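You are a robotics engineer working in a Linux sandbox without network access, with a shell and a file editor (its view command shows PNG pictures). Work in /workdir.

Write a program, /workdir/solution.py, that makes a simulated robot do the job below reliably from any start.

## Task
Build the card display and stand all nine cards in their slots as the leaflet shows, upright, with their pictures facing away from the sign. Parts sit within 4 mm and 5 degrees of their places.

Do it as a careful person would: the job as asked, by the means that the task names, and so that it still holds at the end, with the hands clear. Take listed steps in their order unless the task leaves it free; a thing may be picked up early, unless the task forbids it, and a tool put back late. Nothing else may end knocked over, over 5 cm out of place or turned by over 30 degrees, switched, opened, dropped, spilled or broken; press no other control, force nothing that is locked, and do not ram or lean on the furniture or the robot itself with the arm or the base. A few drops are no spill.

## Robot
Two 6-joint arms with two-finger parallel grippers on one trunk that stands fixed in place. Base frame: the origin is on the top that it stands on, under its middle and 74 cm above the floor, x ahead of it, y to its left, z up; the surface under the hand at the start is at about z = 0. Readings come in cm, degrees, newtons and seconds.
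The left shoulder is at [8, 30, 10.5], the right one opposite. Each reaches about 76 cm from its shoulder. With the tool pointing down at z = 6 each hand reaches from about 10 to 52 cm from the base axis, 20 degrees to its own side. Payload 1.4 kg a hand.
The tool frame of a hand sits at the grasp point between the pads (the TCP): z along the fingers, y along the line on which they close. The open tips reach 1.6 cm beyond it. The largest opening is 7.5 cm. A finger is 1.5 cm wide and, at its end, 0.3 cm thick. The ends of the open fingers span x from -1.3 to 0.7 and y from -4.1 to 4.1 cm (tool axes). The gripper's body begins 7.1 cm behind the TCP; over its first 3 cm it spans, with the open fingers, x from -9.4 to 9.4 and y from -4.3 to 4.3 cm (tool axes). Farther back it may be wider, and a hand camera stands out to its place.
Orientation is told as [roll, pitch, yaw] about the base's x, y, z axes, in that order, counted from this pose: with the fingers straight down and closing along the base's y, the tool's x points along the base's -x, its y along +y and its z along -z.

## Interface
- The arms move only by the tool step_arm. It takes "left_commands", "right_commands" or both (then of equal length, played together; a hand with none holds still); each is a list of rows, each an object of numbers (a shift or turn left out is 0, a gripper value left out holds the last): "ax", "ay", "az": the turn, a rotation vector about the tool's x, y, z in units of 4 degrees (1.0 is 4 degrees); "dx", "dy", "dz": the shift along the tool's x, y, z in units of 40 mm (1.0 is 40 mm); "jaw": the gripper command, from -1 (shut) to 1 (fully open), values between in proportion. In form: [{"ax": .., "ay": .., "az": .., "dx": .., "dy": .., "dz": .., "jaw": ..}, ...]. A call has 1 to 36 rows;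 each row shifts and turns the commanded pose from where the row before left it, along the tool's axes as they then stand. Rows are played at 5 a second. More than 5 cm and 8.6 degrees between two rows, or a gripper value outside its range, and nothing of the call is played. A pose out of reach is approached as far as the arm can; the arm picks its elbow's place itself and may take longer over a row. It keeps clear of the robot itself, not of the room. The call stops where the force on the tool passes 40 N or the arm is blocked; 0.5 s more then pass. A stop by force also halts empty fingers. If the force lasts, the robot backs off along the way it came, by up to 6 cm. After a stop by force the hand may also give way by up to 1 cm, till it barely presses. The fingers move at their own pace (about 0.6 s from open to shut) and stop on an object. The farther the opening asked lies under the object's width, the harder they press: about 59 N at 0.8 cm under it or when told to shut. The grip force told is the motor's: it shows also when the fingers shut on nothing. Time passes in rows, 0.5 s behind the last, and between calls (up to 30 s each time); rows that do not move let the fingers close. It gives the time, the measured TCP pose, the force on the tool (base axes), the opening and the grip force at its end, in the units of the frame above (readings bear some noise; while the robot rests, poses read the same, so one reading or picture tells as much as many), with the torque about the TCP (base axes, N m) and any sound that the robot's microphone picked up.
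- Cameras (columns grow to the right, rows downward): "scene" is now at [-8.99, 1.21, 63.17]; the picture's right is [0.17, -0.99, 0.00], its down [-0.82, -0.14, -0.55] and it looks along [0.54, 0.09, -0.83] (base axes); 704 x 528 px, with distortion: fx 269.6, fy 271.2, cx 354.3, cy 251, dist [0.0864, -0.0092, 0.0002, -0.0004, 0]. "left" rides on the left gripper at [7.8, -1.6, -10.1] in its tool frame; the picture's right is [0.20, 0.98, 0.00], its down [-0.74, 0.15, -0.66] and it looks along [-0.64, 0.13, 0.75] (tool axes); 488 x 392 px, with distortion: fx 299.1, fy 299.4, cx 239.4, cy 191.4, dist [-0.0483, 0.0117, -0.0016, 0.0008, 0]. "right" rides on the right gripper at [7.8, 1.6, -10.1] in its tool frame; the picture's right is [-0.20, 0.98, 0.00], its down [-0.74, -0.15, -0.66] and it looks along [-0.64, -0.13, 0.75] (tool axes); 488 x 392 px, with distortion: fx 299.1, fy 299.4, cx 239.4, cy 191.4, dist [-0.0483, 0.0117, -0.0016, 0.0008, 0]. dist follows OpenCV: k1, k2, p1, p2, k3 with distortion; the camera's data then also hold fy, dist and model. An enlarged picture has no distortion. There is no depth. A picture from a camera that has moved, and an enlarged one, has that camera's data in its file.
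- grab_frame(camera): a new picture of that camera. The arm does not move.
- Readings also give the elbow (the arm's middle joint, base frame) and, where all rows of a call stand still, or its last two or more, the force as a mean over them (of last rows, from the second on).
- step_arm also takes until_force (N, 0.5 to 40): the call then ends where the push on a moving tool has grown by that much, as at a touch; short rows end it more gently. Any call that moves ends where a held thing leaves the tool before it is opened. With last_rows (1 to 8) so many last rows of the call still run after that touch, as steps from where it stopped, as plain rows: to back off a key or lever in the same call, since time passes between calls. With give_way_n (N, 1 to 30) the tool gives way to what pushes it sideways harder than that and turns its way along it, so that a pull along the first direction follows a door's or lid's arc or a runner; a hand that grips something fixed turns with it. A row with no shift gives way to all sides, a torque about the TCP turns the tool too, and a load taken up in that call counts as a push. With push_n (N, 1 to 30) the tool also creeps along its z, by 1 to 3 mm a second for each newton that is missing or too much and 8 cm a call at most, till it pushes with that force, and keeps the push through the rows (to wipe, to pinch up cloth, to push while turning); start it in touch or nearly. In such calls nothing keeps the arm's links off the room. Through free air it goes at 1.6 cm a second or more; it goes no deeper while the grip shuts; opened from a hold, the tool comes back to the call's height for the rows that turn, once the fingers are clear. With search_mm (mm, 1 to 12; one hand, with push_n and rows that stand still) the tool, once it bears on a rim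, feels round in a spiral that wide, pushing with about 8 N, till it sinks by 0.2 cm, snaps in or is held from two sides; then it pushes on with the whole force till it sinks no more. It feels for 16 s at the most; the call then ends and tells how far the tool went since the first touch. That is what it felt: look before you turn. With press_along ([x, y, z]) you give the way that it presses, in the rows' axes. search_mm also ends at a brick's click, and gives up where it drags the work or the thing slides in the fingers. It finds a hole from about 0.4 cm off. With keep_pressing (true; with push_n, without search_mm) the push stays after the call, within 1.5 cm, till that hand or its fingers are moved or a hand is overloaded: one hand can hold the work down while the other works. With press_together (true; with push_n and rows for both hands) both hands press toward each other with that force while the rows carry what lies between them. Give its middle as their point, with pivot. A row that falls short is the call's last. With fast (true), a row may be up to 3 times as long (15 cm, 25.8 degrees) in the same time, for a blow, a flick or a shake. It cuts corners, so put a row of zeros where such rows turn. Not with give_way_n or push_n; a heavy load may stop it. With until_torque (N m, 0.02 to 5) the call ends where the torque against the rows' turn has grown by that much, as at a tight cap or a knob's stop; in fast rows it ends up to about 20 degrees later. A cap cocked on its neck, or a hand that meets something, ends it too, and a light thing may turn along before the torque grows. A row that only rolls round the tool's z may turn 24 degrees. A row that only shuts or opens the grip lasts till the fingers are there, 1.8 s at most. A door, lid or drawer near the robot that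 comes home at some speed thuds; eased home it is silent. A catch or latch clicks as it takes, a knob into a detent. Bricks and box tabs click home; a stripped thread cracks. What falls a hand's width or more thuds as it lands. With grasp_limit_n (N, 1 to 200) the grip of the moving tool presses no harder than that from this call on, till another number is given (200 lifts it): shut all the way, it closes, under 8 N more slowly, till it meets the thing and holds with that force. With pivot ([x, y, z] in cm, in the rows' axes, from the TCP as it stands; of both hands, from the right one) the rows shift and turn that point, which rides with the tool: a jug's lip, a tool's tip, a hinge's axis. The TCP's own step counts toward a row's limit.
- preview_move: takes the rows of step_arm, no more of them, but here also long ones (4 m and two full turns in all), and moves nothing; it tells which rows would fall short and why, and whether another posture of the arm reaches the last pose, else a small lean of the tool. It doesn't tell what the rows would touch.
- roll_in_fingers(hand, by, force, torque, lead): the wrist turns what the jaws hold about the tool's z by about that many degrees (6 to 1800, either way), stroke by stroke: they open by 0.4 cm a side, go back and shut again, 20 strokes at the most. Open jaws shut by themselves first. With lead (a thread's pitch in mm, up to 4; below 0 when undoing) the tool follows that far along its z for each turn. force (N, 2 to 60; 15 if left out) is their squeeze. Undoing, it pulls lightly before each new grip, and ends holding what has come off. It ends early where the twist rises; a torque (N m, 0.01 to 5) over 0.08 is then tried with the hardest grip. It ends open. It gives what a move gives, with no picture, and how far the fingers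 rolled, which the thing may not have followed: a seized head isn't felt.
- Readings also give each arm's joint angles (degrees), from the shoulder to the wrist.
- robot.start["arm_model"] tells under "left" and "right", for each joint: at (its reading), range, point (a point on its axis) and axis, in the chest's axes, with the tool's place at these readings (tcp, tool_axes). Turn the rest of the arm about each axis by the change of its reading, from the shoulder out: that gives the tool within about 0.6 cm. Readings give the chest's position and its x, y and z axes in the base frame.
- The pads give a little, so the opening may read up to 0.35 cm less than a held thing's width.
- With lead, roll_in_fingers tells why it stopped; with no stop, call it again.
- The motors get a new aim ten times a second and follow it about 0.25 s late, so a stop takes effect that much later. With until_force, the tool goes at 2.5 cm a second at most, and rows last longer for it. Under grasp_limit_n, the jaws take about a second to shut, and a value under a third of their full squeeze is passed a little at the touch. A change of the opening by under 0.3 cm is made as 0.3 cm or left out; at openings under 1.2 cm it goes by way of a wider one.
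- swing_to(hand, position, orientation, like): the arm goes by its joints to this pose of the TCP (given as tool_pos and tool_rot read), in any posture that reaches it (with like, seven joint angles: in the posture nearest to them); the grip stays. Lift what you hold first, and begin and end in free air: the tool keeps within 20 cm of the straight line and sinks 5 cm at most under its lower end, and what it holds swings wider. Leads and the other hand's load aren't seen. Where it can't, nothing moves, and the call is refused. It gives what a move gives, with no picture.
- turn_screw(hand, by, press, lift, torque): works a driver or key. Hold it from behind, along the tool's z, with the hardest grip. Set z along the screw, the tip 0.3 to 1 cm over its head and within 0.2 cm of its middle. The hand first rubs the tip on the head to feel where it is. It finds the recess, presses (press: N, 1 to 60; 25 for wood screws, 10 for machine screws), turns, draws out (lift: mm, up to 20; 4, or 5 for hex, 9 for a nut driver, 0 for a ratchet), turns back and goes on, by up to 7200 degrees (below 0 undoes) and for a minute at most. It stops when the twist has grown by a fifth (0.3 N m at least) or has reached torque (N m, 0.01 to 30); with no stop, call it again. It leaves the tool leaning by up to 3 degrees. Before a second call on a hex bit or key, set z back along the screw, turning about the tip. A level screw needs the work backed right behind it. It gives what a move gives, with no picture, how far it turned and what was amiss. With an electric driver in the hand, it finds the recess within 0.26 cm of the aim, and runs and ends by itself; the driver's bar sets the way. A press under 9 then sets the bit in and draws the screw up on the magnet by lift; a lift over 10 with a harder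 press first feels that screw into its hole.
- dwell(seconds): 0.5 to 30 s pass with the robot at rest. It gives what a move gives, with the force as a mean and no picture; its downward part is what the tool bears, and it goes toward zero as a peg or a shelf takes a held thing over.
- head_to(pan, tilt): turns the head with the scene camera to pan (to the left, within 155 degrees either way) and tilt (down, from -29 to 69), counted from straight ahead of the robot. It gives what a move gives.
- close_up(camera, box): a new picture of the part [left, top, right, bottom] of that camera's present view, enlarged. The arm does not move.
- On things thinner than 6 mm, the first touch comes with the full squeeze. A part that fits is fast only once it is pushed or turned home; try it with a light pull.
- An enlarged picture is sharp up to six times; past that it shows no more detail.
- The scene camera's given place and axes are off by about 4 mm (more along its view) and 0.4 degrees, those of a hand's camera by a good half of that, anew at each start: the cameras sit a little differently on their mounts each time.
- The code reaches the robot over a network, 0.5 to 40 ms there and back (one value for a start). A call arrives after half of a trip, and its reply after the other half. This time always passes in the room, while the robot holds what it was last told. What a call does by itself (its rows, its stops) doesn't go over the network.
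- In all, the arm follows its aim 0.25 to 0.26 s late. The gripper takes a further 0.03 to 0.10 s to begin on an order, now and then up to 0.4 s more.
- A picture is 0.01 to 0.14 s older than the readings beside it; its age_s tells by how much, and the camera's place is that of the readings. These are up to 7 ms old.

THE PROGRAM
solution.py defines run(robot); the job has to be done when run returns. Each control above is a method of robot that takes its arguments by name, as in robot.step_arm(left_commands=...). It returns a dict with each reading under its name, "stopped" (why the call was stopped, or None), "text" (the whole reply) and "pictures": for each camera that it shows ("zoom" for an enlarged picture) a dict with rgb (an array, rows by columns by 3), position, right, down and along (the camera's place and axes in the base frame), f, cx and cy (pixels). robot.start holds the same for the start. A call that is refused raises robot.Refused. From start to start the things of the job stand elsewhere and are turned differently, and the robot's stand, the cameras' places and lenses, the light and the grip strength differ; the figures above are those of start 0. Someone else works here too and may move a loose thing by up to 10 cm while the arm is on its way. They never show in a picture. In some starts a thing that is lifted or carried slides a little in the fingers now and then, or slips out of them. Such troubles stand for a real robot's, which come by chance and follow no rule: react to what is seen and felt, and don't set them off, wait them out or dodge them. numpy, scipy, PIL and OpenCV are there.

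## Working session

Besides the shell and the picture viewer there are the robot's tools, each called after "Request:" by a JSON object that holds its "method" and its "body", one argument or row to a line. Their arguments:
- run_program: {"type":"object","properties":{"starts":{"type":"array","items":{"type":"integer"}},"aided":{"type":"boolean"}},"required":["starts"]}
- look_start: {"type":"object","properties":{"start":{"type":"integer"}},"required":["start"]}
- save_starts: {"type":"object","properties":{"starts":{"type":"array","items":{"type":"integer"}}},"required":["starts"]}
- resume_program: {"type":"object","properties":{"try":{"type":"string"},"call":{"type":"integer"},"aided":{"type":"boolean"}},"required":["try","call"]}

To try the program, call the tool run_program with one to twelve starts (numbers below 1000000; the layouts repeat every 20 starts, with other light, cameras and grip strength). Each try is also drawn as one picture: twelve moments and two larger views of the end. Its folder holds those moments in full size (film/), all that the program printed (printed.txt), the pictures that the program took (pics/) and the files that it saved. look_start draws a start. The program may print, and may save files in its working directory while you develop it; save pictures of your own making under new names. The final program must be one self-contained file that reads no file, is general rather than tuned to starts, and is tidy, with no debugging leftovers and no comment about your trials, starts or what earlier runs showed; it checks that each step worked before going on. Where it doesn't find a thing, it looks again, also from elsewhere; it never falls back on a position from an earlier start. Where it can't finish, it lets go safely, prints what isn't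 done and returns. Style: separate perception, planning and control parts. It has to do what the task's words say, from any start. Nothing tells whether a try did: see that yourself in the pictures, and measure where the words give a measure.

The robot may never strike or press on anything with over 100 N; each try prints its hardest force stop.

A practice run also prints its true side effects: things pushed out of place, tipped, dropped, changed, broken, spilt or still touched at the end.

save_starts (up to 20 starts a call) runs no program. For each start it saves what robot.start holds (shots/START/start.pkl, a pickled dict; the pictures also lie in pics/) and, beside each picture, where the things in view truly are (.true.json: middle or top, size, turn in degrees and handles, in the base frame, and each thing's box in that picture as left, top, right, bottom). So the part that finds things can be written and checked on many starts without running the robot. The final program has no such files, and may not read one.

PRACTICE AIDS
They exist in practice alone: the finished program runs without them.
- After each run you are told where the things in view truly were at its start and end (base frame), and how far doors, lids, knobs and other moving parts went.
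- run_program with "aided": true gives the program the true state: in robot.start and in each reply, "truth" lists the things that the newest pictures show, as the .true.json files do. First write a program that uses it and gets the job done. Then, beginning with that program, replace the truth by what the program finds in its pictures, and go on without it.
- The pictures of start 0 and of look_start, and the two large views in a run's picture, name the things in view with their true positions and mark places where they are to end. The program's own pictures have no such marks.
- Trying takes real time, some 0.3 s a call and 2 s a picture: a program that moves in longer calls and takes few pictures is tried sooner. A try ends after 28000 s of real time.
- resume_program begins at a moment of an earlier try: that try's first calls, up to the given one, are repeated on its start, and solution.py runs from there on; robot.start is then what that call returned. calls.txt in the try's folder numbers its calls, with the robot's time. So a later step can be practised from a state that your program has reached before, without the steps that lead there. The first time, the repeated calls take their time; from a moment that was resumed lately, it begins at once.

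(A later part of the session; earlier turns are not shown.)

```bash
cd /workdir; sed -n 120,378p src/75_hands.py | grep -v "# dbg"
```

```text
                raise Astray(part)

    def take(self, part, leg):
        arm, depth = leg.arm, part.depth
        station = self.station(part, leg, part.pose(), depth)
        part.homes.append((part.parent, part.local, depth))
        self.grasp(part, leg, station.tools[0], station.exits[0])
        self.withdraw(arm, Z, depth + MOUTH_GAP, 8.0)
        self.inspect(arm)

    def check_grip(self, arm):
        """If the held part has slipped out of the fingers, search for it."""
        part = arm.held()
        if part and not self.close(arm, part.width):
            self.world.detach(part)
            part.known = False
            self.withdraw(arm, Z, 0.0, 6.0)
            self.bench.find_fallen(part)

    def put_down(self, arm):
        """Lay the held part on a free spot of the table."""
        part, posture = arm.held(), resting_posture(self.world, arm, self.bench.random)
        if posture is None:
            raise Trouble(f"there is no room to put down the {part.name}")
        self.bench.go(arm, posture)
        self.lower(arm, 0.5, 1.0)
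        self.world.detach(part)
        self.driver.set_fingers(arm, finger_opening(part.width))
        self.withdraw(arm, -arm.tool.pose()[:3, 2])

    def hand_over(self, giver, leg):
        part, taker, bench = giver.held(), leg.arm, self.bench
        width = part.width
        bench.go(giver, giver.solve(leg.meeting @ inverse(part.local)))
        self.inspect(giver)
        tool = part.pose() @ leg.grip
        self.grasp(part, leg, tool, -tool[:3, 2])
        self.driver.set_fingers(giver, finger_opening(width))
        self.withdraw(giver, -giver.tool.pose()[:3, 2], 5.0, 9.0)
        self.inspect(taker)
        bench.park(giver)

    def put_in(self, arm, place):
        """Line the held part up over its place, lower it in, press it home and let go."""
        part, bench = arm.held(), self.bench
        goal = aim_for(place, bench.base)
        station = self.station(part, Leg.of(arm), goal, place.depth)
        if not np.isfinite(station.merits[0]):
            raise Trouble(f"the {place.name} cannot be reached with this grip")
        self.world.relabel(part, inverse(station.tools[0] @ part.local) @ goal)
        part.homes.append((bench.base, inverse(bench.base.pose()) @ goal, place.depth))
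        over = place.depth + MOUTH_GAP
        way = straight_way(Room(self.world, arm, other_arm=False), self.tool_over(arm, place, over), Z, 0, 3,
                           part.width, arm.load())
        bench.make_way(arm, way)
        bench.go(arm, way[-1])
        bench.matches.pop(bench.base, None)
        self.inspect(arm)
        if bench.matches.get(bench.base, 1) < SEEN:
            bench.confirm(bench.base)
        try:
            self.feel_in(arm, place)
        except Trouble:
            self.withdraw(arm, Z, place.depth + 1, place.depth + 4)
            raise
        self.let_go(arm, place, station.exits[0])

    def let_go(self, arm, place, way_out):
        """Leave the held part in its place. The grip is eased and opens by stages, so that the part gets no flick."""
        part, base = arm.held(), self.bench.base
        if part is self.bench.sign:
            self.centre(arm, place)
        self.driver.set_fingers(arm, 0.0, grasp_limit_n=SOFT_GRIP)
        place.part, part.depth = part, place.depth
        self.world.attach(part, base, inverse(base.pose()) @ aim_for(place, base), SEATED)
        for opening in (part.width + 0.2, part.width + 0.5, finger_opening(part.width)):
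            self.driver.set_fingers(arm, opening)
        self.withdraw(arm, way_out)

    def centre(self, arm, place):
        """Bring the held sign right over the sockets; posts that are left leaning may stay so."""
        base = self.bench.base
        for support in place.supports:
            self.world.attach(support.part, base, support.local, SEATED)
        tool = self.tool_over(arm, place, self.heights(arm.held(), place).mean())
        self.driver.settle(arm, tool, aim_for(place, base), 0.6 * place.tolerances, 6)

    def reseat(self, part, leg, place, where):
        """Grip a part that sits badly in its place, as if it stood at this pose; press it home and let go."""
        arm = leg.arm
        station = self.station(part, leg, where, place.depth)
        self.grasp(part, leg, station.tools[0], station.exits[0])
        self.world.relabel(part, inverse(station.tools[0] @ inverse(leg.grip)) @ where)
        place.part = None
        if self.press_home(arm, place):
            return self.let_go(arm, place, station.exits[0])
        self.withdraw(arm, Z, place.depth + 1, place.depth + 4)

    def straighten(self, card, leg, place):
        """Push the top of a leaning card with one finger, slowly, until the card stands upright on its own edge."""
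        arm, driver, seat = leg.arm, self.driver, aim_for(place, self.bench.base)
        start, end = push_stroke(card, seat)
        way_in, way_out = (self.station(card, leg, where, place.depth).exits[0] for where in (start, end))
        grip = inverse(card.pose()) @ start @ leg.grip
        self.approach(arm, card, grip, way_in, finger_opening(leg.width), GRIP_LEEWAY)
        driver.set_fingers(arm, PUSH_OPENING, grasp_limit_n=SOFT_GRIP)
        seat, way = aim_for(place, self.bench.base), -np.sign((inverse(seat) @ start)[1, 3]) * Y
        goal = PAST_UPRIGHT + (arm.opening - CARD_THICKNESS) / 2
        aim = goal - 0.3 - (transform(leg.grip, PUSH_POINTS) @ way).max()
        driver.glide(arm, self.line_to(arm, seat @ pose(aim * way) @ leg.grip, 0.15))
        for _ in range(8):
            left = goal - (transform(inverse(seat) @ arm.tool.pose(), PUSH_POINTS) @ way).max()
            if left < 0:
                break
            aim += np.clip(left + 0.04, 0.08, 0.15)
            driver.glide(arm, arm.solve(seat @ pose(aim * way) @ leg.grip)[None])
        self.world.attach(card, self.bench.base, inverse(self.bench.base.pose()) @ seat, SEATED)
        driver.set_fingers(arm, PUSH_OPENING + 0.6)
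        driver.glide(arm, self.line_to(arm, seat @ pose(0.15 * way) @ leg.grip, 0.15))
        driver.set_fingers(arm, finger_opening(leg.width))
        self.withdraw(arm, way_out)

    def tool_over(self, arm, place, height, aside=np.zeros(3)):
        return aim_for(place, self.bench.base) @ flat_poses(aside, height) @ inverse(arm.held().local)

    def aside(self, arm, place, read):
        """The held part's x, y and yaw from its place when the tool's pose reads so."""
        return flat_row(inverse(aim_for(place, self.bench.base)) @ arm.true_tool(arm.posture(read)) @ arm.held().local)

    def heights(self, part, place):
        """How far each end of a part is above its seat."""
        return transform(inverse(aim_for(place, self.bench.base)) @ part.pose(), place.ends)[:, 2]

    def measure_against(self, arm, place, tolerances, fresh=False):
        """Look until it is known to within these tolerances how the held part stands to its place."""
        part, bench = arm.held(), self.bench
        mouth = aim_for(place, bench.base) @ pose(place.depth * Z)
        supports = [support.part if support else bench.base for support in place.supports]

        def errors():
            return np.vstack([self.world.errors(part, bench.base, mouth, tolerances)[:3]]
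                             + [self.world.errors(part, support, mouth @ pose(end), tolerances)[3:] / np.sqrt(2)
                                for end, support in zip(place.ends, supports)])

        ends = transform(mouth, place.ends)
        details = [np.vstack([around(end, 2.5) for end in ends] + [around(mouth[:3, 3] + 5 * Z, 2.5)])]
        details += [around(end, 3.0) for end in ends if np.linalg.norm(place.ends[0]) > 5]
        bench.measure(errors, [part] + self.world.family(bench.base), details, [bench.other(arm)], fresh=fresh)

    def feel_in(self, arm, place):
        """Set the part down on its mouth, here and there, until it goes in."""
        over, misses, drift = place.depth + MOUTH_GAP, [], np.zeros(3)
        for attempt in range(12):
            self.driver.glide(arm, self.line_to(arm, self.tool_over(arm, place, over), 0.4))
            if attempt % 3 == 0:
                if attempt:
                    self.sees_held(arm, 0.5)
                    self.world.loosen(self.bench.base, 0.1 * NUDGED)
                self.measure_against(arm, place, 0.3 * place.tolerances, fresh=attempt > 0)
            aim = next_aim([self.aside(arm, place, read)[:2] for read in misses], place.tolerances[3:5])
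            mouth = aim_for(place, self.bench.base) @ pose(place.depth * Z)
            tool = self.tool_over(arm, place, over, np.r_[aim, 0] - drift)
            self.driver.settle(arm, tool, mouth, 0.45 * place.tolerances)
            start = self.aside(arm, place, arm.read)
            if not self.sink(arm, place, 4.0):
                drift += (self.aside(arm, place, arm.read) - start - drift) / min(attempt + 1.3, 2.5)
                misses.append(arm.read)
            elif self.press_home(arm, place):
                return
            self.relax(arm)
        raise Trouble(f"the {place.name} does not go in")

    def lower(self, arm, way, force):
        """Straight down by this much, and then press with this force."""
        tools = shifted(arm.true_tool(arm.joints), np.outer(np.linspace(0, way, 2 + int(way / 0.2))[1:], -Z))
        postures = arm.solve(tools)
        self.driver.glide(arm, np.vstack([postures, postures[-1:]]), force * PUSH_DOWN)

    def sink(self, arm, place, force):
        """Lower the part bit by bit while it follows, pressing with this force at most. Tells whether it went in."""
        part, way, push = arm.held(), MOUTH_GAP + 0.15, 0.0
        for _ in range(14):
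            before = self.heights(part, place).mean()
            self.lower(arm, way, push)
            height = self.heights(part, place).mean()
            if before - height > 0.15 + push / GIVE:
                way, push = np.clip(height + 0.2, 0.3, 0.6), 0.0
            elif not push:
                way, push = 0.1, force
            else:
                break
        return self.heights(part, place).max() < place.depth - place.grab

    def press_home(self, arm, place):
        """Press the part down, ever harder until a picture shows that it is home or that it has missed its place."""
        part = arm.held()
        for force in (0.0, 10.0, 18.0):
            if force:
                self.sink(arm, place, force)
            self.relax(arm)
            self.world.loosen(self.bench.base, 0.05 * NUDGED)
            self.sees_held(arm, 0.3)
            self.measure_against(arm, place, np.array([1, 1, 1, 1, 1, 0.12]))
            heights = self.heights(part, place)
            if heights.min() < 0.18 and heights.mean() < 0.27:
                return True
            if heights.max() > place.depth - 0.3:
                break
        return False

    def rake(self, arm, part, way, lies):
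        """Swing a shelf closer with the fingertips behind it, and see where it has gone."""
        tool = self.approach(arm, part, inverse(part.pose()) @ way[0], Z, 0.0, GRIP_LEEWAY)
        way = tool @ inverse(way[0]) @ way
        self.driver.glide(arm, arm.solve(np.concatenate([way, way[-3:-2]])), PUSH_DOWN)
        self.withdraw(arm, Z, 3.0)
        part.local = lies[-1]
        self.bench.confirm(part, lies[:-3:5], spread(0, 3.0, 0.8, 0))

    def push_leaflet(self, arm, way, pushed):
        """Push the leaflet with the fingertips to this pose, and see where it has gone."""
        bench, driver = self.bench, self.driver
        way_in = straight_way(Room(self.world, arm, other_arm=False), way[0], Z, 4, 9, 0.0)
        bench.make_way(arm, way_in, 0.0)
        bench.go(arm, way_in[-1], 0.0)
        driver.glide(arm, way_in[::-1])
        bench.leaflet.homes.append((None, bench.leaflet.local, 0.0))
        bench.leaflet.local = pushed
        driver.drag(arm, way, np.eye(4))
        driver.glide(arm, arm.solve(way[-3:3:-1]))
        self.withdraw(arm, Z)
        bench.measure_leaflet()

    def slide_base(self, arm, grip, way):
        """Pinch a wall of the base and drag it along the way, pressing as hard as its friction asks."""
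        base, driver = self.bench.base, self.driver
        tool = self.approach(arm, base, grip, Z, WALL_OPENING, WALL_LEEWAY, WALL_DEPTH + 0.4)
        self.lower(arm, WALL_DEPTH + 0.4, 0.0)
        if (arm.tool.pose() - tool)[2, 3] < 0.4 and self.close(arm, WALL_WIDTH):
            grip = inverse(base.pose()) @ arm.tool.pose()
            self.bench.make_way(arm, arm.solve(way @ grip), WALL_OPENING)
            driver.drag(arm, np.concatenate([way, way[-1:]]) @ grip, inverse(grip))
            self.relax(arm)
            self.relax(arm)
            base.local = flat_poses(flat_row(arm.tool.pose() @ inverse(grip)))
            self.world.doubt(base, spread(0.03, 3.0, 0.7, 0.03))
            for tray in self.bench.fixtures[1:3]:
                if footprint_gaps(way, base.shape, [tray]).min() < 2.0:
                    self.world.loosen(tray, spread(0, 1.5, 0.5, 0))
        driver.set_fingers(arm, WALL_OPENING)
        self.withdraw(arm, Z)
```

```bash
cd /workdir; cat src/55_sliding.py; grep -h "^rake" runs/05[01]_*/log.txt runs/06[124]_*/log.txt | sort -k2 -n | head -14; sed -n 384,420p runs/064_start156/log.txt | grep -v drag | cut -c1-170
```

```text
WORK_DISTANCE, WORK_BEARING, WORK_TURN = 37.5, 21 * DEG, 30 * DEG     # where the right arm reaches every place
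WALL_X, WALL_WIDTH, WALL_OPENING, WALL_DEPTH = 13.24, 1.52, 2.05, 1.1    # the base's wall outside a slot


def flat_poses(rows, height=0.0):
    """Poses from rows of x, y and yaw."""
    cosine, sine = np.cos(rows[..., 2:]), np.sin(rows[..., 2:])
    return from_axes(cosine * X + sine * Y, cosine * Y - sine * X, Z, rows * (1, 1, 0) + height * Z)


def flat_row(p):
    return np.r_[p[:2, 3], yaw_of(p)]


def footprint_gaps(poses, shape, things):
    """How far a shape at each of these poses is from the things, seen from above; below zero where they overlap."""
    half, gaps = np.ptp(shape.skin, axis=0)[:2] / 2, np.full(poses.shape[:-2], 50.0)
    for thing in things:
        frame = flat_poses(flat_row(thing.pose()))
        outline = transform(inverse(frame) @ thing.pose(), thing.shape.skin)
        other = np.ptp(outline, axis=0)[:2] / 2
        relative = inverse(frame @ pose((outline.min(0) + outline.max(0)) / 2)) @ poses
        turn, shift = relative[..., :2, :2], relative[..., :2, 3]
        apart = np.maximum(np.abs(shift) - other - np.abs(turn) @ half,
                           np.abs(np.einsum("...ij,...i->...j", turn, shift)) - half - other @ np.abs(turn))
        gaps = np.minimum(gaps, apart.max(-1))
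    return gaps


def awkwardness(rows, arm):
    """How far these places of the base are from the one that suits the arm best."""
    x, y = np.moveaxis(rows[..., :2] - arm.chain.foot[:2], -1, 0)
    bearing = np.arctan2(y, x)
    turn = (rows[..., 2] - bearing - WORK_TURN + np.pi) % (2 * np.pi) - np.pi
    return ((np.hypot(x, y) - WORK_DISTANCE) / 2) ** 2 + ((bearing - WORK_BEARING) / 0.12) ** 2 + (turn / 0.12) ** 2


def base_way(world, base, arm, random):
    """Poses through which to slide the base to where the arm can build on it, and how much better that place is."""
    start = flat_row(base.pose())
    others = [root for root in world.roots() if root is not base]
    share = np.linspace(0, 1, 41)[:, None]
    blend = np.array([1, 4, 6, 4, 1]) * share ** np.arange(5) * (1 - share) ** np.arange(4, -1, -1)

    def place_costs(rows, gaps):
        return awkwardness(rows, arm) + 2 * np.maximum(1.0 - gaps, 0) ** 2

    def costs(controls):
        ways = blend @ controls
        gaps = footprint_gaps(flat_poses(ways), base.shape, others)
        steps = np.linalg.norm(np.diff(ways, axis=1) * (1, 1, 14), axis=-1)
        return (place_costs(ways[:, -1], gaps[:, -1]) + 0.05 * np.sqrt(len(share) * (steps ** 2).sum(1))
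                + 0.15 * (np.maximum(1.0 - gaps[:, 1:], 0) ** 2 * steps).sum(1))

    goal = arm.chain.foot[:2] + WORK_DISTANCE * np.array([np.cos(WORK_BEARING), np.sin(WORK_BEARING)])
    turn = (WORK_BEARING + WORK_TURN - start[2]) % (2 * np.pi)
    options = []
    for way_round in (turn, turn - 2 * np.pi):
        mean, scatter = line(start, np.r_[goal, start[2] + way_round], 5), np.outer((0, 1, 1, 1, 0.5), (5, 5, 0.25))
        for _ in range(25):
            tries = mean + scatter * random.standard_normal((300, 5, 3))
            best = tries[np.argsort(costs(tries))[:25]]
            mean, scatter = best.mean(0), 0.5 * (scatter + best.std(0))
        options.append(mean)
    way = blend @ options[np.argmin(costs(np.array(options)))]
    before, after = place_costs(way[[0, -1]], footprint_gaps(flat_poses(way[[0, -1]]), base.shape, others))
    return flat_poses(way), before - after


def wall_stroke(world, base, way):
    """The arm and the pinch on a wall of the base that go farthest along the way, and how far they go."""
    grips = np.array([pose((side * WALL_X, y, BASE_TOP - WALL_DEPTH), lean * DEG * X) @ pose(turn=yaw * DEG * Z)
                      @ from_axes(-X, Y, -Z, FINGER_TIP * Z)
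                      for side in (-1, 1) for y in (-6, -2, 2) for lean in (-12, 0, 12) for yaw in (-90, 90)])
    options = []
    for arm in world.arms.values():
        room = Room(world, arm, world.family(base), other_arm=False)
        postures = arm.solve(way[:, None] @ grips)
        slack = np.minimum(arm.slack(postures), arm.slack(arm.solve(shifted(way[:, None] @ grips, 3 * Z))))
        fine = np.cumprod(slack > 6, 0).astype(bool)
        fine[fine] = room.gaps(postures[fine], WALL_OPENING) > 0.3
        fine = np.cumprod(fine, 0).astype(bool)
        merits = fine.sum(0) + 0.2 * np.where(fine, slack, 25).min(0).clip(0, 25) * fine[0] + 4 * grips[:, 2, 2] ** 2
        options.append((merits.max(), fine.sum(0)[merits.argmax()], arm, grips[merits.argmax()]))
    _, count, arm, grip = max(options, key=lambda option: option[0])
    return arm, grip, way[:count]


def fingertip_poses(arm, point, random, tries=40000):
    """Tool poses within reach, leaning every way, whose shut fingers just touch a level surface at this point."""
    tools = (pose(point, np.c_[random.uniform(-1.1, 1.1, (tries, 2)), np.zeros(tries)])
             @ pose(turn=np.outer(random.uniform(-np.pi, np.pi, tries), Z)) @ from_axes(-X, Y, -Z, FINGER_TIP * Z))
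    tools = tools[arm.slack(arm.solve(tools)) > 5][:2500]
    corners = transform(tools, np.array([(x, y, FINGER_TIP) for x in (-0.7, 0.7) for y in (-0.3, 0.3)]))
    return shifted(tools, point - corners[np.arange(len(tools)), corners[..., 2].argmin(1)])


RAKE_POINT, RAKE_PIVOT = 11.5, 6.0       # a shelf that is pulled near one end turns about a point towards the other
RAKE_DEPTH = 0.6


def rake_stroke(world, arm, part, random):
    """Tool poses in which the shut fingers, set behind a shelf, swing its near end closer; and the shelf's poses."""
    now = part.pose()
    middle = flat_poses(flat_row(now @ pose(part.shape.middle)), transform(now, part.shape.skin)[:, 2].min())
    end, face = np.sign(transform(inverse(middle), arm.chain.foot[None])[0, :2])
    _, far_side, top = np.abs(transform(inverse(middle) @ now, part.shape.skin)).max(0)
    pivot, tip = transform(middle, np.array([(-end * RAKE_PIVOT, 0, 0),
                                             (end * RAKE_POINT, -face * far_side, top - RAKE_DEPTH)]))
    swings = pose(pivot, np.outer(np.arange(0, 31, 1.0) * DEG * end * face, Z)) @ pose(-pivot)
    towards = face * middle[:3, 1]
    loose = [thing for thing in world.things() if thing.shape.weight and thing is not part]
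    free = footprint_gaps(shifted(swings @ middle, 1.4 * towards), part.shape, loose) > 1.6
    swings = swings[:int(np.cumprod(free).sum())]
    if len(swings) < 7:
        return None, None
    tools, fingers = fingertip_poses(arm, tip, random), finger_balls(0.0)
    behind = np.zeros(len(tools))
    for _ in range(14):
        points = transform(shifted(tools, -np.outer(behind, towards)), fingers[:, :3])
        behind += 0.15 * ((box_distances(points, *world.boxes([part])) - fingers[:, 3]).min(1) < 0.25)
    tools, room = shifted(tools, -np.outer(behind, towards)), Room(world, arm, [part], other_arm=False)
    shifts = np.vstack([np.zeros(3), transform(swings, tip[None])[:, 0] - tip + 0.7 * towards])
    slack, gaps = np.full(len(tools), 15.0), np.where(behind < 2.0, 0.6, 0.0)
    for shift in np.vstack([shifts[::6], shifts[-1], shifts[[0, -1]] + 3 * Z]):
        postures = arm.solve(shifted(tools, shift))
        slack = np.minimum(slack, arm.slack(postures))
        fine = (slack > 1.5) & (gaps > 0.15)
        gaps[fine] = np.minimum(gaps[fine], room.gaps(postures[fine], 0.0))
    fine = (slack > 1.5) & (gaps > 0.15)
    if not fine.any():
        return None, None
    merits = -1.5 * behind[fine] - 0.3 / gaps[fine] - 3 / slack[fine]
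    say('rake',fine.sum(),'gap %.2f slack %.1f behind %.2f'%tuple(v[fine][merits.argmax()] for v in (gaps,slack,behind)),'swing',len(swings),tools[fine][merits.argmax()][:3,2]@middle[:3,:3])  # dbg
    return shifted(tools[fine][merits.argmax()], shifts), swings @ now


LEAFLET_TOUCH, LEAFLET_PIVOT = np.array([18.0, 2.6, 4.5]), np.array([-20.0, 8.0, 0.0])
LEAFLET_PUSH = 4.5       # one end goes this far, so that the leaflet's middle stays well within 5 cm of its place


def leaflet_stroke(world, arm, leaflet, random):
    """Tool poses in which the shut fingers push the leaflet's near end back a little; and the leaflet's pose then."""
    now = leaflet.pose()
    end = np.sign(transform(inverse(now), arm.chain.foot[None])[0, 0])
    tip, pivot = transform(now, np.array([LEAFLET_TOUCH, LEAFLET_PIVOT]) * (end, 1, 1))
    tools, room = fingertip_poses(arm, tip, random), Room(world, arm, [leaflet], other_arm=False)
    shifts, ratings = np.outer(np.arange(-2.0, LEAFLET_PUSH + 0.1, 0.5), now[:3, 1]), []
    for shift, pushed in ((shifts[0] + 4 * Z, 0), (shifts[0], 0), (0 * Z, 0), (shifts[-1], shifts[-1])):
        postures = arm.solve(shifted(tools, shift))
        centres, radii = arm.balls(postures, 0.0)
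        to_leaflet = box_distances(centres - pushed, *world.boxes([leaflet])) - radii
        to_leaflet[np.linalg.norm(centres - tip - shift, axis=-1) < 4] = np.inf
        ratings += [to_leaflet.min(1), room.gaps(postures, 0.0), arm.slack(postures) / 6]
    merits = np.nan_to_num(np.min(ratings, 0), nan=-1.0)
    say('leaflet stroke',(merits>0.5).sum(),np.array(ratings)[:,merits.argmax()].round(1),tools[merits.argmax()][:3,2]@now[:3,:3])  # dbg
    if merits.max(initial=0) < 0.5:
        return None, None
    swing = pose(pivot, end * LEAFLET_PUSH / np.linalg.norm(tip - pivot) * Z) @ pose(-pivot)
    return shifted(tools[merits.argmax()], shifts), swing @ now
rake 1 gap 0.17 slack 2.6 behind 1.95 swing 31 [ 0.04  0.79 -0.61]
rake 2 gap 0.17 slack 15.0 behind 1.95 swing 31 [-0.06  0.82 -0.57]
rake 37 gap 0.26 slack 15.0 behind 1.80 swing 31 [-0.33  0.69 -0.64]
rake 39 gap 0.33 slack 15.0 behind 1.80 swing 31 [-0.3   0.76 -0.57]
rake 40 gap 0.27 slack 15.0 behind 1.65 swing 31 [ 0.13  0.77 -0.63]
rake 40 gap 0.31 slack 13.4 behind 1.80 swing 31 [-0.08  0.8  -0.59]
rake 50 gap 0.32 slack 15.0 behind 1.80 swing 31 [-0.23  0.8  -0.56]
rake 57 gap 0.30 slack 12.4 behind 1.65 swing 31 [-0.24  0.66 -0.71]
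rake 61 gap 0.31 slack 15.0 behind 1.35 swing 31 [-0.27  0.73 -0.63]
rake 62 gap 0.29 slack 15.0 behind 1.65 swing 31 [-0.29  0.74 -0.6 ]
rake 75 gap 0.42 slack 6.5 behind 1.50 swing 31 [-0.35  0.63 -0.7 ]
rake 94 gap 0.32 slack 15.0 behind 1.20 swing 31 [-0.36  0.7  -0.61]
rake 96 gap 0.41 slack 6.7 behind 1.65 swing 31 [-0.4   0.66 -0.64]
rake 100 gap 0.36 slack 13.2 behind 1.65 swing 31 [-0.15  0.78 -0.6 ]
  [439] look right z1.0 
leaflet [ 51.74 -45.08 143.4 ] [ 51.47 -45.54 143.37] (np.float64(233.0), np.float64(0.9184549356223176), np.float64(109.15))
plan back shelf -inf []
rake 228 gap 0.60 slack 11.3 behind 1.05 swing 31 [-0.3   0.69 -0.67]
  [441] look right z1.0 shelf 44/1.00
    doubt 1.00
  approach right shelf way 14 moved [-0.  0.  0.] match 1.0
  tracked shelf 0.19 0.14 -> 0.95 0.74 [ 0.23 -0.34  0.  ]
  [449] look right z1.0 shelf 157/0.95 sign 51/0.84
  raked [  73.81  -35.96 -133.09] [  71.87  -33.19 -156.74] [  72.17  -33.32 -163.09]
plan back shelf -1.85 [('right', array([-7.  ,  0.  ,  2.25]), array([ 0.67,  0.  , -0.74]))]
> take t=69
  [451] look right z1.0 shelf 171/0.96 sign 59/0.81
    doubt 0.36
  approach right shelf way 20 moved [ 0.   -0.02  0.  ] match 0.9595913881795448
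  closed 3.49 of 3.6
  [457] look right z1.0 shelf 160/0.90 sign 15/0.06X
  in hand shelf 0.8960495803505182 [-0.18  0.   -0.02] [-0.66  0.01 -0.56]
checkpoint take458 458
  [460] look right z1.0 base 130/0.86 white tray 192/0.79 shelf 164/0.78 sign 42/0.99
  in hand shelf 0.7769368354503702 [-0.02  0.    0.01] [-0.02 -0.02 -0.01]
    doubt 0.99
  lined up back shelf 0 aim [0. 0.] [ 0.03 -0.02  2.36] [-0.1  0.2 -0.2]
   sink 0.0 [0.06 0.   1.87] [-0.1  0.2 -0.2] [1.91 1.84]
   sink 0.0 [ 0.05 -0.02  1.22] [-0.   0.2 -0.3] [1.25 1.19]
```

```bash
cd /workdir; grep -n "def rake_stroke" -A60 src/55_sliding.py
```

```text
104:def rake_stroke(world, arm, part, random):
105-    """Tool poses in which the shut fingers, set behind a shelf, swing its near end closer; and the shelf's poses."""
106-    now = part.pose()
107-    middle = flat_poses(flat_row(now @ pose(part.shape.middle)), transform(now, part.shape.skin)[:, 2].min())
108-    end, face = np.sign(transform(inverse(middle), arm.chain.foot[None])[0, :2])
109-    _, far_side, top = np.abs(transform(inverse(middle) @ now, part.shape.skin)).max(0)
110-    pivot, tip = transform(middle, np.array([(-end * RAKE_PIVOT, 0, 0),
111-                                             (end * RAKE_POINT, -face * far_side, top - RAKE_DEPTH)]))
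112-    swings = pose(pivot, np.outer(np.arange(0, 31, 1.0) * DEG * end * face, Z)) @ pose(-pivot)
113-    towards = face * middle[:3, 1]
114-    loose = [thing for thing in world.things() if thing.shape.weight and thing is not part]
115-    free = footprint_gaps(shifted(swings @ middle, 1.4 * towards), part.shape, loose) > 1.6
116-    swings = swings[:int(np.cumprod(free).sum())]
117-    if len(swings) < 7:
118-        return None, None
119-    tools, fingers = fingertip_poses(arm, tip, random), finger_balls(0.0)
120-    behind = np.zeros(len(tools))
121-    for _ in range(14):
122-        points = transform(shifted(tools, -np.outer(behind, towards)), fingers[:, :3])
123-        behind += 0.15 * ((box_distances(points, *world.boxes([part])) - fingers[:, 3]).min(1) < 0.25)
124-    tools, room = shifted(tools, -np.outer(behind, towards)), Room(world, arm, [part], other_arm=False)
125-    shifts = np.vstack([np.zeros(3), transform(swings, tip[None])[:, 0] - tip + 0.7 * towards])
126-    slack, gaps = np.full(len(tools), 15.0), np.where(behind < 2.0, 0.6, 0.0)
127-    for shift in np.vstack([shifts[::6], shifts[-1], shifts[[0, -1]] + 3 * Z]):
128-        postures = arm.solve(shifted(tools, shift))
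129-        slack = np.minimum(slack, arm.slack(postures))
130-        fine = (slack > 1.5) & (gaps > 0.15)
131-        gaps[fine] = np.minimum(gaps[fine], room.gaps(postures[fine], 0.0))
132-    fine = (slack > 1.5) & (gaps > 0.15)
133-    if not fine.any():
134-        return None, None
135-    merits = -1.5 * behind[fine] - 0.3 / gaps[fine] - 3 / slack[fine]
136-    say('rake',fine.sum(),'gap %.2f slack %.1f behind %.2f'%tuple(v[fine][merits.argmax()] for v in (gaps,slack,behind)),'swing',len(swings),tools[fine][merits.argmax()][:3,2]@middle[:3,:3])  # dbg
137-    return shifted(tools[fine][merits.argmax()], shifts), swings @ now
138-
139-
140-LEAFLET_TOUCH, LEAFLET_PIVOT = np.array([18.0, 2.6, 4.5]), np.array([-20.0, 8.0, 0.0])
141-LEAFLET_PUSH = 4.5       # one end goes this far, so that the leaflet's middle stays well within 5 cm of its place
142-
143-
144-def leaflet_stroke(world, arm, leaflet, random):
145-    """Tool poses in which the shut fingers push the leaflet's near end back a little; and the leaflet's pose then."""
146-    now = leaflet.pose()
147-    end = np.sign(transform(inverse(now), arm.chain.foot[None])[0, 0])
148-    tip, pivot = transform(now, np.array([LEAFLET_TOUCH, LEAFLET_PIVOT]) * (end, 1, 1))
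149-    tools, room = fingertip_poses(arm, tip, random), Room(world, arm, [leaflet], other_arm=False)
150-    shifts, ratings = np.outer(np.arange(-2.0, LEAFLET_PUSH + 0.1, 0.5), now[:3, 1]), []
151-    for shift, pushed in ((shifts[0] + 4 * Z, 0), (shifts[0], 0), (0 * Z, 0), (shifts[-1], shifts[-1])):
152-        postures = arm.solve(shifted(tools, shift))
153-        centres, radii = arm.balls(postures, 0.0)
154-        to_leaflet = box_distances(centres - pushed, *world.boxes([leaflet])) - radii
155-        to_leaflet[np.linalg.norm(centres - tip - shift, axis=-1) < 4] = np.inf
156-        ratings += [to_leaflet.min(1), room.gaps(postures, 0.0), arm.slack(postures) / 6]
157-    merits = np.nan_to_num(np.min(ratings, 0), nan=-1.0)
158-    say('leaflet stroke',(merits>0.5).sum(),np.array(ratings)[:,merits.argmax()].round(1),tools[merits.argmax()][:3,2]@now[:3,:3])  # dbg
159-    if merits.max(initial=0) < 0.5:
160-        return None, None
161-    swing = pose(pivot, end * LEAFLET_PUSH / np.linalg.norm(tip - pivot) * Z) @ pose(-pivot)
162-    return shifted(tools[merits.argmax()], shifts), swing @ now
```

```bash
cd /workdir; grep -n "rake_stroke\|leaflet_stroke" src/*.py; grep -n "def rake" -A45 src/75_hands.py; grep -h "^rake" runs/06[124]_start*/log.txt | cut -c1-70 | sort | uniq -c | sort -k4 | head -60
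```

```text
src/55_sliding.py:104:def rake_stroke(world, arm, part, random):
src/55_sliding.py:144:def leaflet_stroke(world, arm, leaflet, random):
src/80_job.py:64:        way, lies = rake_stroke(self.world, arm, shelf, bench.random)
src/80_job.py:68:            way, pushed = leaflet_stroke(self.world, arm, bench.leaflet, bench.random)
335:    def rake(self, arm, part, way, lies):
336-        """Swing a shelf closer with the fingertips behind it, and see where it has gone."""
337-        start = part.local  # dbg
338-        tool = self.approach(arm, part, inverse(part.pose()) @ way[0], Z, 0.0, GRIP_LEEWAY)
339-        way = tool @ inverse(way[0]) @ way
340-        self.driver.glide(arm, arm.solve(np.concatenate([way, way[-3:-2]])), PUSH_DOWN)
341-        self.withdraw(arm, Z, 3.0)
342-        part.local = lies[-1]
343-        self.bench.confirm(part, lies[:-3:5], spread(0, 3.0, 0.8, 0))
344-        say('  raked',flat_row(start)/[1,1,DEG],flat_row(part.local)/[1,1,DEG],flat_row(lies[-1])/[1,1,DEG])  # dbg
345-
346-    def push_leaflet(self, arm, way, pushed):
347-        """Push the leaflet with the fingertips to this pose, and see where it has gone."""
348-        bench, driver = self.bench, self.driver
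349-        way_in = straight_way(Room(self.world, arm, other_arm=False), way[0], Z, 4, 9, 0.0)
350-        bench.make_way(arm, way_in, 0.0)
351-        bench.go(arm, way_in[-1], 0.0)
352-        driver.glide(arm, way_in[::-1])
353-        bench.leaflet.homes.append((None, bench.leaflet.local, 0.0))
354-        bench.leaflet.local = pushed
355-        driver.drag(arm, way, np.eye(4))
356-        driver.glide(arm, arm.solve(way[-3:3:-1]))
357-        self.withdraw(arm, Z)
358-        bench.measure_leaflet()
359-
360-    def slide_base(self, arm, grip, way):
361-        """Pinch a wall of the base and drag it along the way, pressing as hard as its friction asks."""
362-        base, driver = self.bench.base, self.driver
363-        tool = self.approach(arm, base, grip, Z, WALL_OPENING, WALL_LEEWAY, WALL_DEPTH + 0.4)
364-        self.lower(arm, WALL_DEPTH + 0.4, 0.0)
365-        say('  wall',(inverse(tool)@arm.tool.pose())[:3,3])  # dbg
366-        if (arm.tool.pose() - tool)[2, 3] < 0.4 and self.close(arm, WALL_WIDTH):
367-            grip = inverse(base.pose()) @ arm.tool.pose()
368-            self.bench.make_way(arm, arm.solve(way @ grip), WALL_OPENING)
369-            driver.drag(arm, np.concatenate([way, way[-1:]]) @ grip, inverse(grip))
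370-            self.relax(arm)
371-            self.relax(arm)
372-            base.local = flat_poses(flat_row(arm.tool.pose() @ inverse(grip)))
373-            self.world.doubt(base, spread(0.03, 3.0, 0.7, 0.03))
374-            for tray in self.bench.fixtures[1:3]:
375-                if footprint_gaps(way, base.shape, [tray]).min() < 2.0:
376-                    self.world.loosen(tray, spread(0, 1.5, 0.5, 0))
377-        driver.set_fingers(arm, WALL_OPENING)
378-        self.withdraw(arm, Z)
      1 rake 2 gap 0.17 slack 15.0 behind 1.95 swing 31 [-0.06  0.82 -0.57]
      1 rake 1 gap 0.17 slack 2.6 behind 1.95 swing 31 [ 0.04  0.79 -0.61]
      1 rake 120 gap 0.24 slack 14.2 behind 1.05 swing 31 [-0.22  0.73 -0.65]
      1 rake 37 gap 0.26 slack 15.0 behind 1.80 swing 31 [-0.33  0.69 -0.64]
      1 rake 40 gap 0.27 slack 15.0 behind 1.65 swing 31 [ 0.13  0.77 -0.63]
      1 rake 62 gap 0.29 slack 15.0 behind 1.65 swing 31 [-0.29  0.74 -0.6 ]
      1 rake 57 gap 0.30 slack 12.4 behind 1.65 swing 31 [-0.24  0.66 -0.71]
      1 rake 94 gap 0.32 slack 15.0 behind 1.20 swing 31 [-0.36  0.7  -0.61]
      1 rake 50 gap 0.32 slack 15.0 behind 1.80 swing 31 [-0.23  0.8  -0.56]
      1 rake 140 gap 0.38 slack 8.9 behind 1.35 swing 31 [-0.07  0.77 -0.63]
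      1 rake 108 gap 0.38 slack 9.0 behind 1.50 swing 31 [-0.14  0.76 -0.63]
      1 rake 105 gap 0.39 slack 11.3 behind 1.65 swing 31 [-0.54  0.58 -0.6 ]
      1 rake 111 gap 0.40 slack 12.5 behind 1.50 swing 31 [-0.32  0.73 -0.61]
      1 rake 173 gap 0.40 slack 15.0 behind 1.05 swing 31 [-0.32  0.69 -0.65]
      1 rake 175 gap 0.40 slack 15.0 behind 1.05 swing 31 [-0.45  0.52 -0.72]
      1 rake 123 gap 0.41 slack 11.8 behind 1.65 swing 31 [-0.54  0.58 -0.62]
      1 rake 96 gap 0.41 slack 6.7 behind 1.65 swing 31 [-0.4   0.66 -0.64]
      1 rake 128 gap 0.41 slack 9.9 behind 1.50 swing 31 [-0.22  0.66 -0.72]
      1 rake 75 gap 0.42 slack 6.5 behind 1.50 swing 31 [-0.35  0.63 -0.7 ]
      1 rake 443 gap 0.44 slack 15.0 behind 0.75 swing 22 [-0.47  0.49 -0.73]
      1 rake 190 gap 0.44 slack 15.0 behind 1.05 swing 22 [-0.24  0.69 -0.68]
      1 rake 201 gap 0.44 slack 9.9 behind 1.05 swing 31 [-0.33  0.63 -0.7 ]
      1 rake 357 gap 0.46 slack 15.0 behind 0.90 swing 22 [-0.33  0.57 -0.75]
      1 rake 285 gap 0.47 slack 15.0 behind 0.90 swing 22 [-0.46  0.57 -0.68]
      1 rake 136 gap 0.49 slack 10.0 behind 1.20 swing 31 [-0.35  0.7  -0.62]
      1 rake 215 gap 0.49 slack 15.0 behind 1.05 swing 31 [-0.2   0.74 -0.64]
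      1 rake 240 gap 0.51 slack 11.0 behind 1.05 swing 31 [-0.42  0.65 -0.64]
      1 rake 214 gap 0.51 slack 12.4 behind 1.05 swing 31 [-0.19  0.72 -0.67]
      1 rake 351 gap 0.54 slack 10.7 behind 1.05 swing 31 [-0.58  0.52 -0.63]
      1 rake 209 gap 0.55 slack 14.8 behind 1.05 swing 31 [-0.43  0.61 -0.66]
      1 rake 302 gap 0.57 slack 9.8 behind 1.05 swing 31 [-0.41  0.64 -0.65]
      1 rake 191 gap 0.58 slack 15.0 behind 1.05 swing 31 [-0.38  0.66 -0.64]
      1 rake 228 gap 0.60 slack 11.3 behind 1.05 swing 31 [-0.3   0.69 -0.67]
      1 rake 283 gap 0.60 slack 11.3 behind 1.05 swing 31 [-0.36  0.67 -0.65]
      1 rake 504 gap 0.60 slack 11.4 behind 0.75 swing 31 [-0.69  0.39 -0.61]
      1 rake 418 gap 0.60 slack 14.2 behind 0.90 swing 31 [-0.3   0.61 -0.74]
      1 rake 644 gap 0.60 slack 15.0 behind 0.60 swing 22 [-0.7   0.29 -0.66]
      1 rake 600 gap 0.60 slack 15.0 behind 0.60 swing 22 [-0.72  0.23 -0.65]
      1 rake 561 gap 0.60 slack 15.0 behind 0.75 swing 22 [-0.16  0.51 -0.84]
      1 rake 394 gap 0.60 slack 15.0 behind 0.75 swing 22 [-0.3   0.51 -0.8 ]
      1 rake 606 gap 0.60 slack 15.0 behind 0.75 swing 22 [-0.37  0.51 -0.78]
      1 rake 391 gap 0.60 slack 15.0 behind 0.75 swing 22 [-0.39  0.44 -0.81]
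      1 rake 385 gap 0.60 slack 15.0 behind 0.75 swing 22 [-0.39  0.45 -0.81]
      1 rake 604 gap 0.60 slack 15.0 behind 0.75 swing 22 [-0.45  0.45 -0.77]
      1 rake 418 gap 0.60 slack 15.0 behind 0.75 swing 22 [-0.45  0.48 -0.75]
      1 rake 477 gap 0.60 slack 15.0 behind 0.75 swing 22 [-0.46  0.48 -0.74]
      1 rake 589 gap 0.60 slack 15.0 behind 0.75 swing 22 [-0.52  0.46 -0.72]
      1 rake 364 gap 0.60 slack 15.0 behind 0.90 swing 22 [-0.28  0.59 -0.76]
      1 rake 236 gap 0.60 slack 15.0 behind 0.90 swing 22 [-0.31  0.59 -0.74]
      1 rake 407 gap 0.60 slack 15.0 behind 0.90 swing 22 [-0.32  0.6  -0.73]
      1 rake 353 gap 0.60 slack 15.0 behind 0.90 swing 22 [-0.37  0.51 -0.78]
      1 rake 493 gap 0.60 slack 15.0 behind 0.90 swing 22 [-0.39  0.63 -0.67]
      1 rake 314 gap 0.60 slack 15.0 behind 0.90 swing 22 [-0.4   0.58 -0.71]
      1 rake 391 gap 0.60 slack 15.0 behind 0.90 swing 22 [-0.42  0.54 -0.73]
      1 rake 360 gap 0.60 slack 15.0 behind 0.90 swing 22 [-0.47  0.51 -0.72]
      1 rake 247 gap 0.60 slack 15.0 behind 0.90 swing 22 [-0.5   0.5  -0.71]
      1 rake 511 gap 0.60 slack 15.0 behind 0.90 swing 22 [-0.53  0.52 -0.67]
      1 rake 453 gap 0.60 slack 15.0 behind 0.90 swing 22 [-0.64  0.42 -0.64]
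      1 rake 255 gap 0.60 slack 15.0 behind 1.05 swing 22 [-0.25  0.7  -0.68]
      1 rake 349 gap 0.60 slack 15.0 behind 1.05 swing 31 [-0.17  0.74 -0.65]
```

```bash
cd /workdir; sed -n 1,140p src/80_job.py
```

```text
MOST_SHIFT, MOST_TURN = 0.4, 5 * DEG      # how well a part has to sit
SIGHT_BIAS = np.array([0, -0.06, -0.1])   # seen from above and in front, a seated part looks this much off its place
AWKWARD = -3.2                            # the merit of a way below which a shelf is first raked closer


class Job:
    """The leaflet's steps."""

    def __init__(self, bench):
        self.bench, self.world, self.driver, self.hands = bench, bench.world, bench.driver, Hands(bench)
        self.planner = TransferPlanner(bench.world, bench.random)
        self.steps = leaflet_steps()
        self.places = [place for step in self.steps for place in step]

    def get_to_know(self):
        """Find the things and learn the arms' errors. If something is moved meanwhile, nothing learnt is trusted."""
        bench = self.bench
        base, white, green, _ = bench.fixtures
        bench.survey()
        for arm, things in ((bench.right, (base, green, base, white, base, green, base, base)),
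                            (bench.left, (base, base, white, base, green, white, base, base))):
            for count, thing in enumerate(things):
                bench.calibrate(arm, thing, (TALLEST, 22, 14, 8)[min(count, 3)])
                if bench.disturbed:
                    raise Trouble("things do not stay where they are")
            if arm is bench.right:
                bench.measure_leaflet()
            bench.park(arm)
        bench.name_cards()

    def set_base(self):
        """Slide the base to where the right arm reaches all of its places."""
        bench = self.bench
        for _ in range(10):
            way, gain = base_way(self.world, bench.base, bench.right, bench.random)
            say('base at',flat_row(way[0])/[1,1,DEG],'to',flat_row(way[-1])/[1,1,DEG],gain)  # dbg
            if gain < 1.2:
                return
            self.hands.slide_base(*wall_stroke(self.world, bench.base, way))
            for thing in bench.fixtures[:3]:
                if self.world.doubt_of(np.eye(len(self.world.covariance))[thing.unknowns][3:]) > 0.2:
                    bench.confirm(thing)

    def spare_parts(self, place):
        """The parts that may go in a place: the one that has been handled, or else the nearest."""
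        used = [other.part for other in self.places]
        parts = [thing for thing in self.world.frames if thing.name == place.kind and thing not in used]
        parts.sort(key=lambda part: np.linalg.norm(part.pose()[:3, 3] - self.bench.right.chain.foot))
        held = [part for part in parts if part.parent in self.world.tools()]
        return held or [part for part in parts if part.homes][:1] or parts[:1 if place.kind == "shelf" else 2]

    def plan(self, place):
        """The merit of the best way to fill a place, the legs of that way, and the part to use."""
        goal = aim_for(place, self.bench.base)
        options = [(*self.planner.plan(part, goal, place.depth), part) for part in self.spare_parts(place)]
        for m,l,p in options: say('plan',place.name,'%.2f'%m,[(l.arm.hand,l.grip[:3,3],l.grip[:3,2]) for l in l or []])  # dbg
        return max(options, key=lambda option: option[0])

    def make_room(self, shelf):
        """Rake a shelf closer to the right arm, or else push the leaflet aside. Tells whether either was done."""
        bench, arm = self.bench, self.bench.right
        way, lies = rake_stroke(self.world, arm, shelf, bench.random)
        if way is not None:
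            self.hands.rake(arm, shelf, way, lies)
        elif not bench.leaflet.homes:
            way, pushed = leaflet_stroke(self.world, arm, bench.leaflet, bench.random)
            if way is not None:
                self.hands.push_leaflet(arm, way, pushed)
        return way is not None

    def fill(self, place):
        for part in self.world.roots():
            if part.shape.weight and not part.parent and self.bench.matches.get(part, 1) < SEEN:
                say('doubtful',part.name,self.bench.matches.get(part))  # dbg
                self.bench.confirm(part)
        merit, legs, part = self.plan(place)
        for _ in range(4):
            if place.kind != "shelf" or merit > AWKWARD or part.parent or not self.make_room(part):
                break
            merit, legs, part = self.plan(place)
        if not legs:
            if part.parent not in self.world.tools():
                self.bench.confirm(part)
            raise Trouble(f"there is no way to bring the {place.name}")
        leg = legs[0]
        try:
            if not leg.arm.held():
                self.hands.take(part, leg)
            for giver, leg in zip(legs, legs[1:]):
                self.hands.hand_over(giver.arm, leg)
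            self.hands.put_in(leg.arm, place)
        except Trouble as trouble:
            self.planner.failures.append((part, leg, 0.4 if isinstance(trouble, Astray) else 1.0))
            raise

    def offset(self, place):
        """How a part's middle stands to where it belongs. No part can sit too low."""
        middle = pose(place.part.shape.middle)
        off = shifted(inverse(self.bench.base.pose() @ place.local @ middle) @ place.part.pose() @ middle, -SIGHT_BIAS)
        off[2, 3] = max(off[2, 3], 0.0)
        return off

    def fault(self, place):
        """How far a part is from its place, as a share of what the task allows."""
        off = self.offset(place)
        say('  sits',place.name,'%.2f'%self.bench.matches.get(place.part,0),off[:3,3],turn_of(off)/DEG)  # dbg
        return max(np.linalg.norm(off[:3, 3]) / MOST_SHIFT, np.arccos(min(off[2, 2], 1)) / MOST_TURN)

    def only_leans(self, place):
        """Whether a card is well down in its slot, and would be right if it stood upright."""
        off = self.offset(place)
        return (place.part in self.bench.cards and np.hypot(off[0, 3], off[2, 3]) < 0.7 * MOST_SHIFT
                and abs(off[0, 2]) < 0.6 * MOST_TURN and abs(off[1, 3]) < 0.9)

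    def mend(self, place):
        """Push a card upright, or seat a part anew. If that does not work, the place is open again."""
        part, seat, leg = place.part, aim_for(place, self.bench.base), None
        place.mends += 1
        try:
            if self.only_leans(place):
                leg = self.planner.best_leg(part, push_stroke(part, seat), place.depth, pushing)
                say('straighten',place.name,leg and (leg.arm.hand,leg.grip[:3,3],leg.grip[:3,2]))  # dbg
                if leg:
                    self.hands.straighten(part, leg, place)
                    return
            if self.fault(place) > 3:
                place.part = None
                return
            off = inverse(seat) @ part.pose()
            for share in (0.55, 0.2):
                where = seat @ pose(off[:3, 3], turn_of(off) * (share, 1, 1))
                leg = self.planner.best_leg(part, [where], place.depth)
                say('reseat',place.name,leg and (leg.arm.hand,leg.grip[:3,3],leg.grip[:3,2]))  # dbg
                if leg:
                    self.hands.reseat(part, leg, place, where)
                    return
        except Trouble as trouble:
            self.planner.failures.append((part, leg, 1.0))
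```

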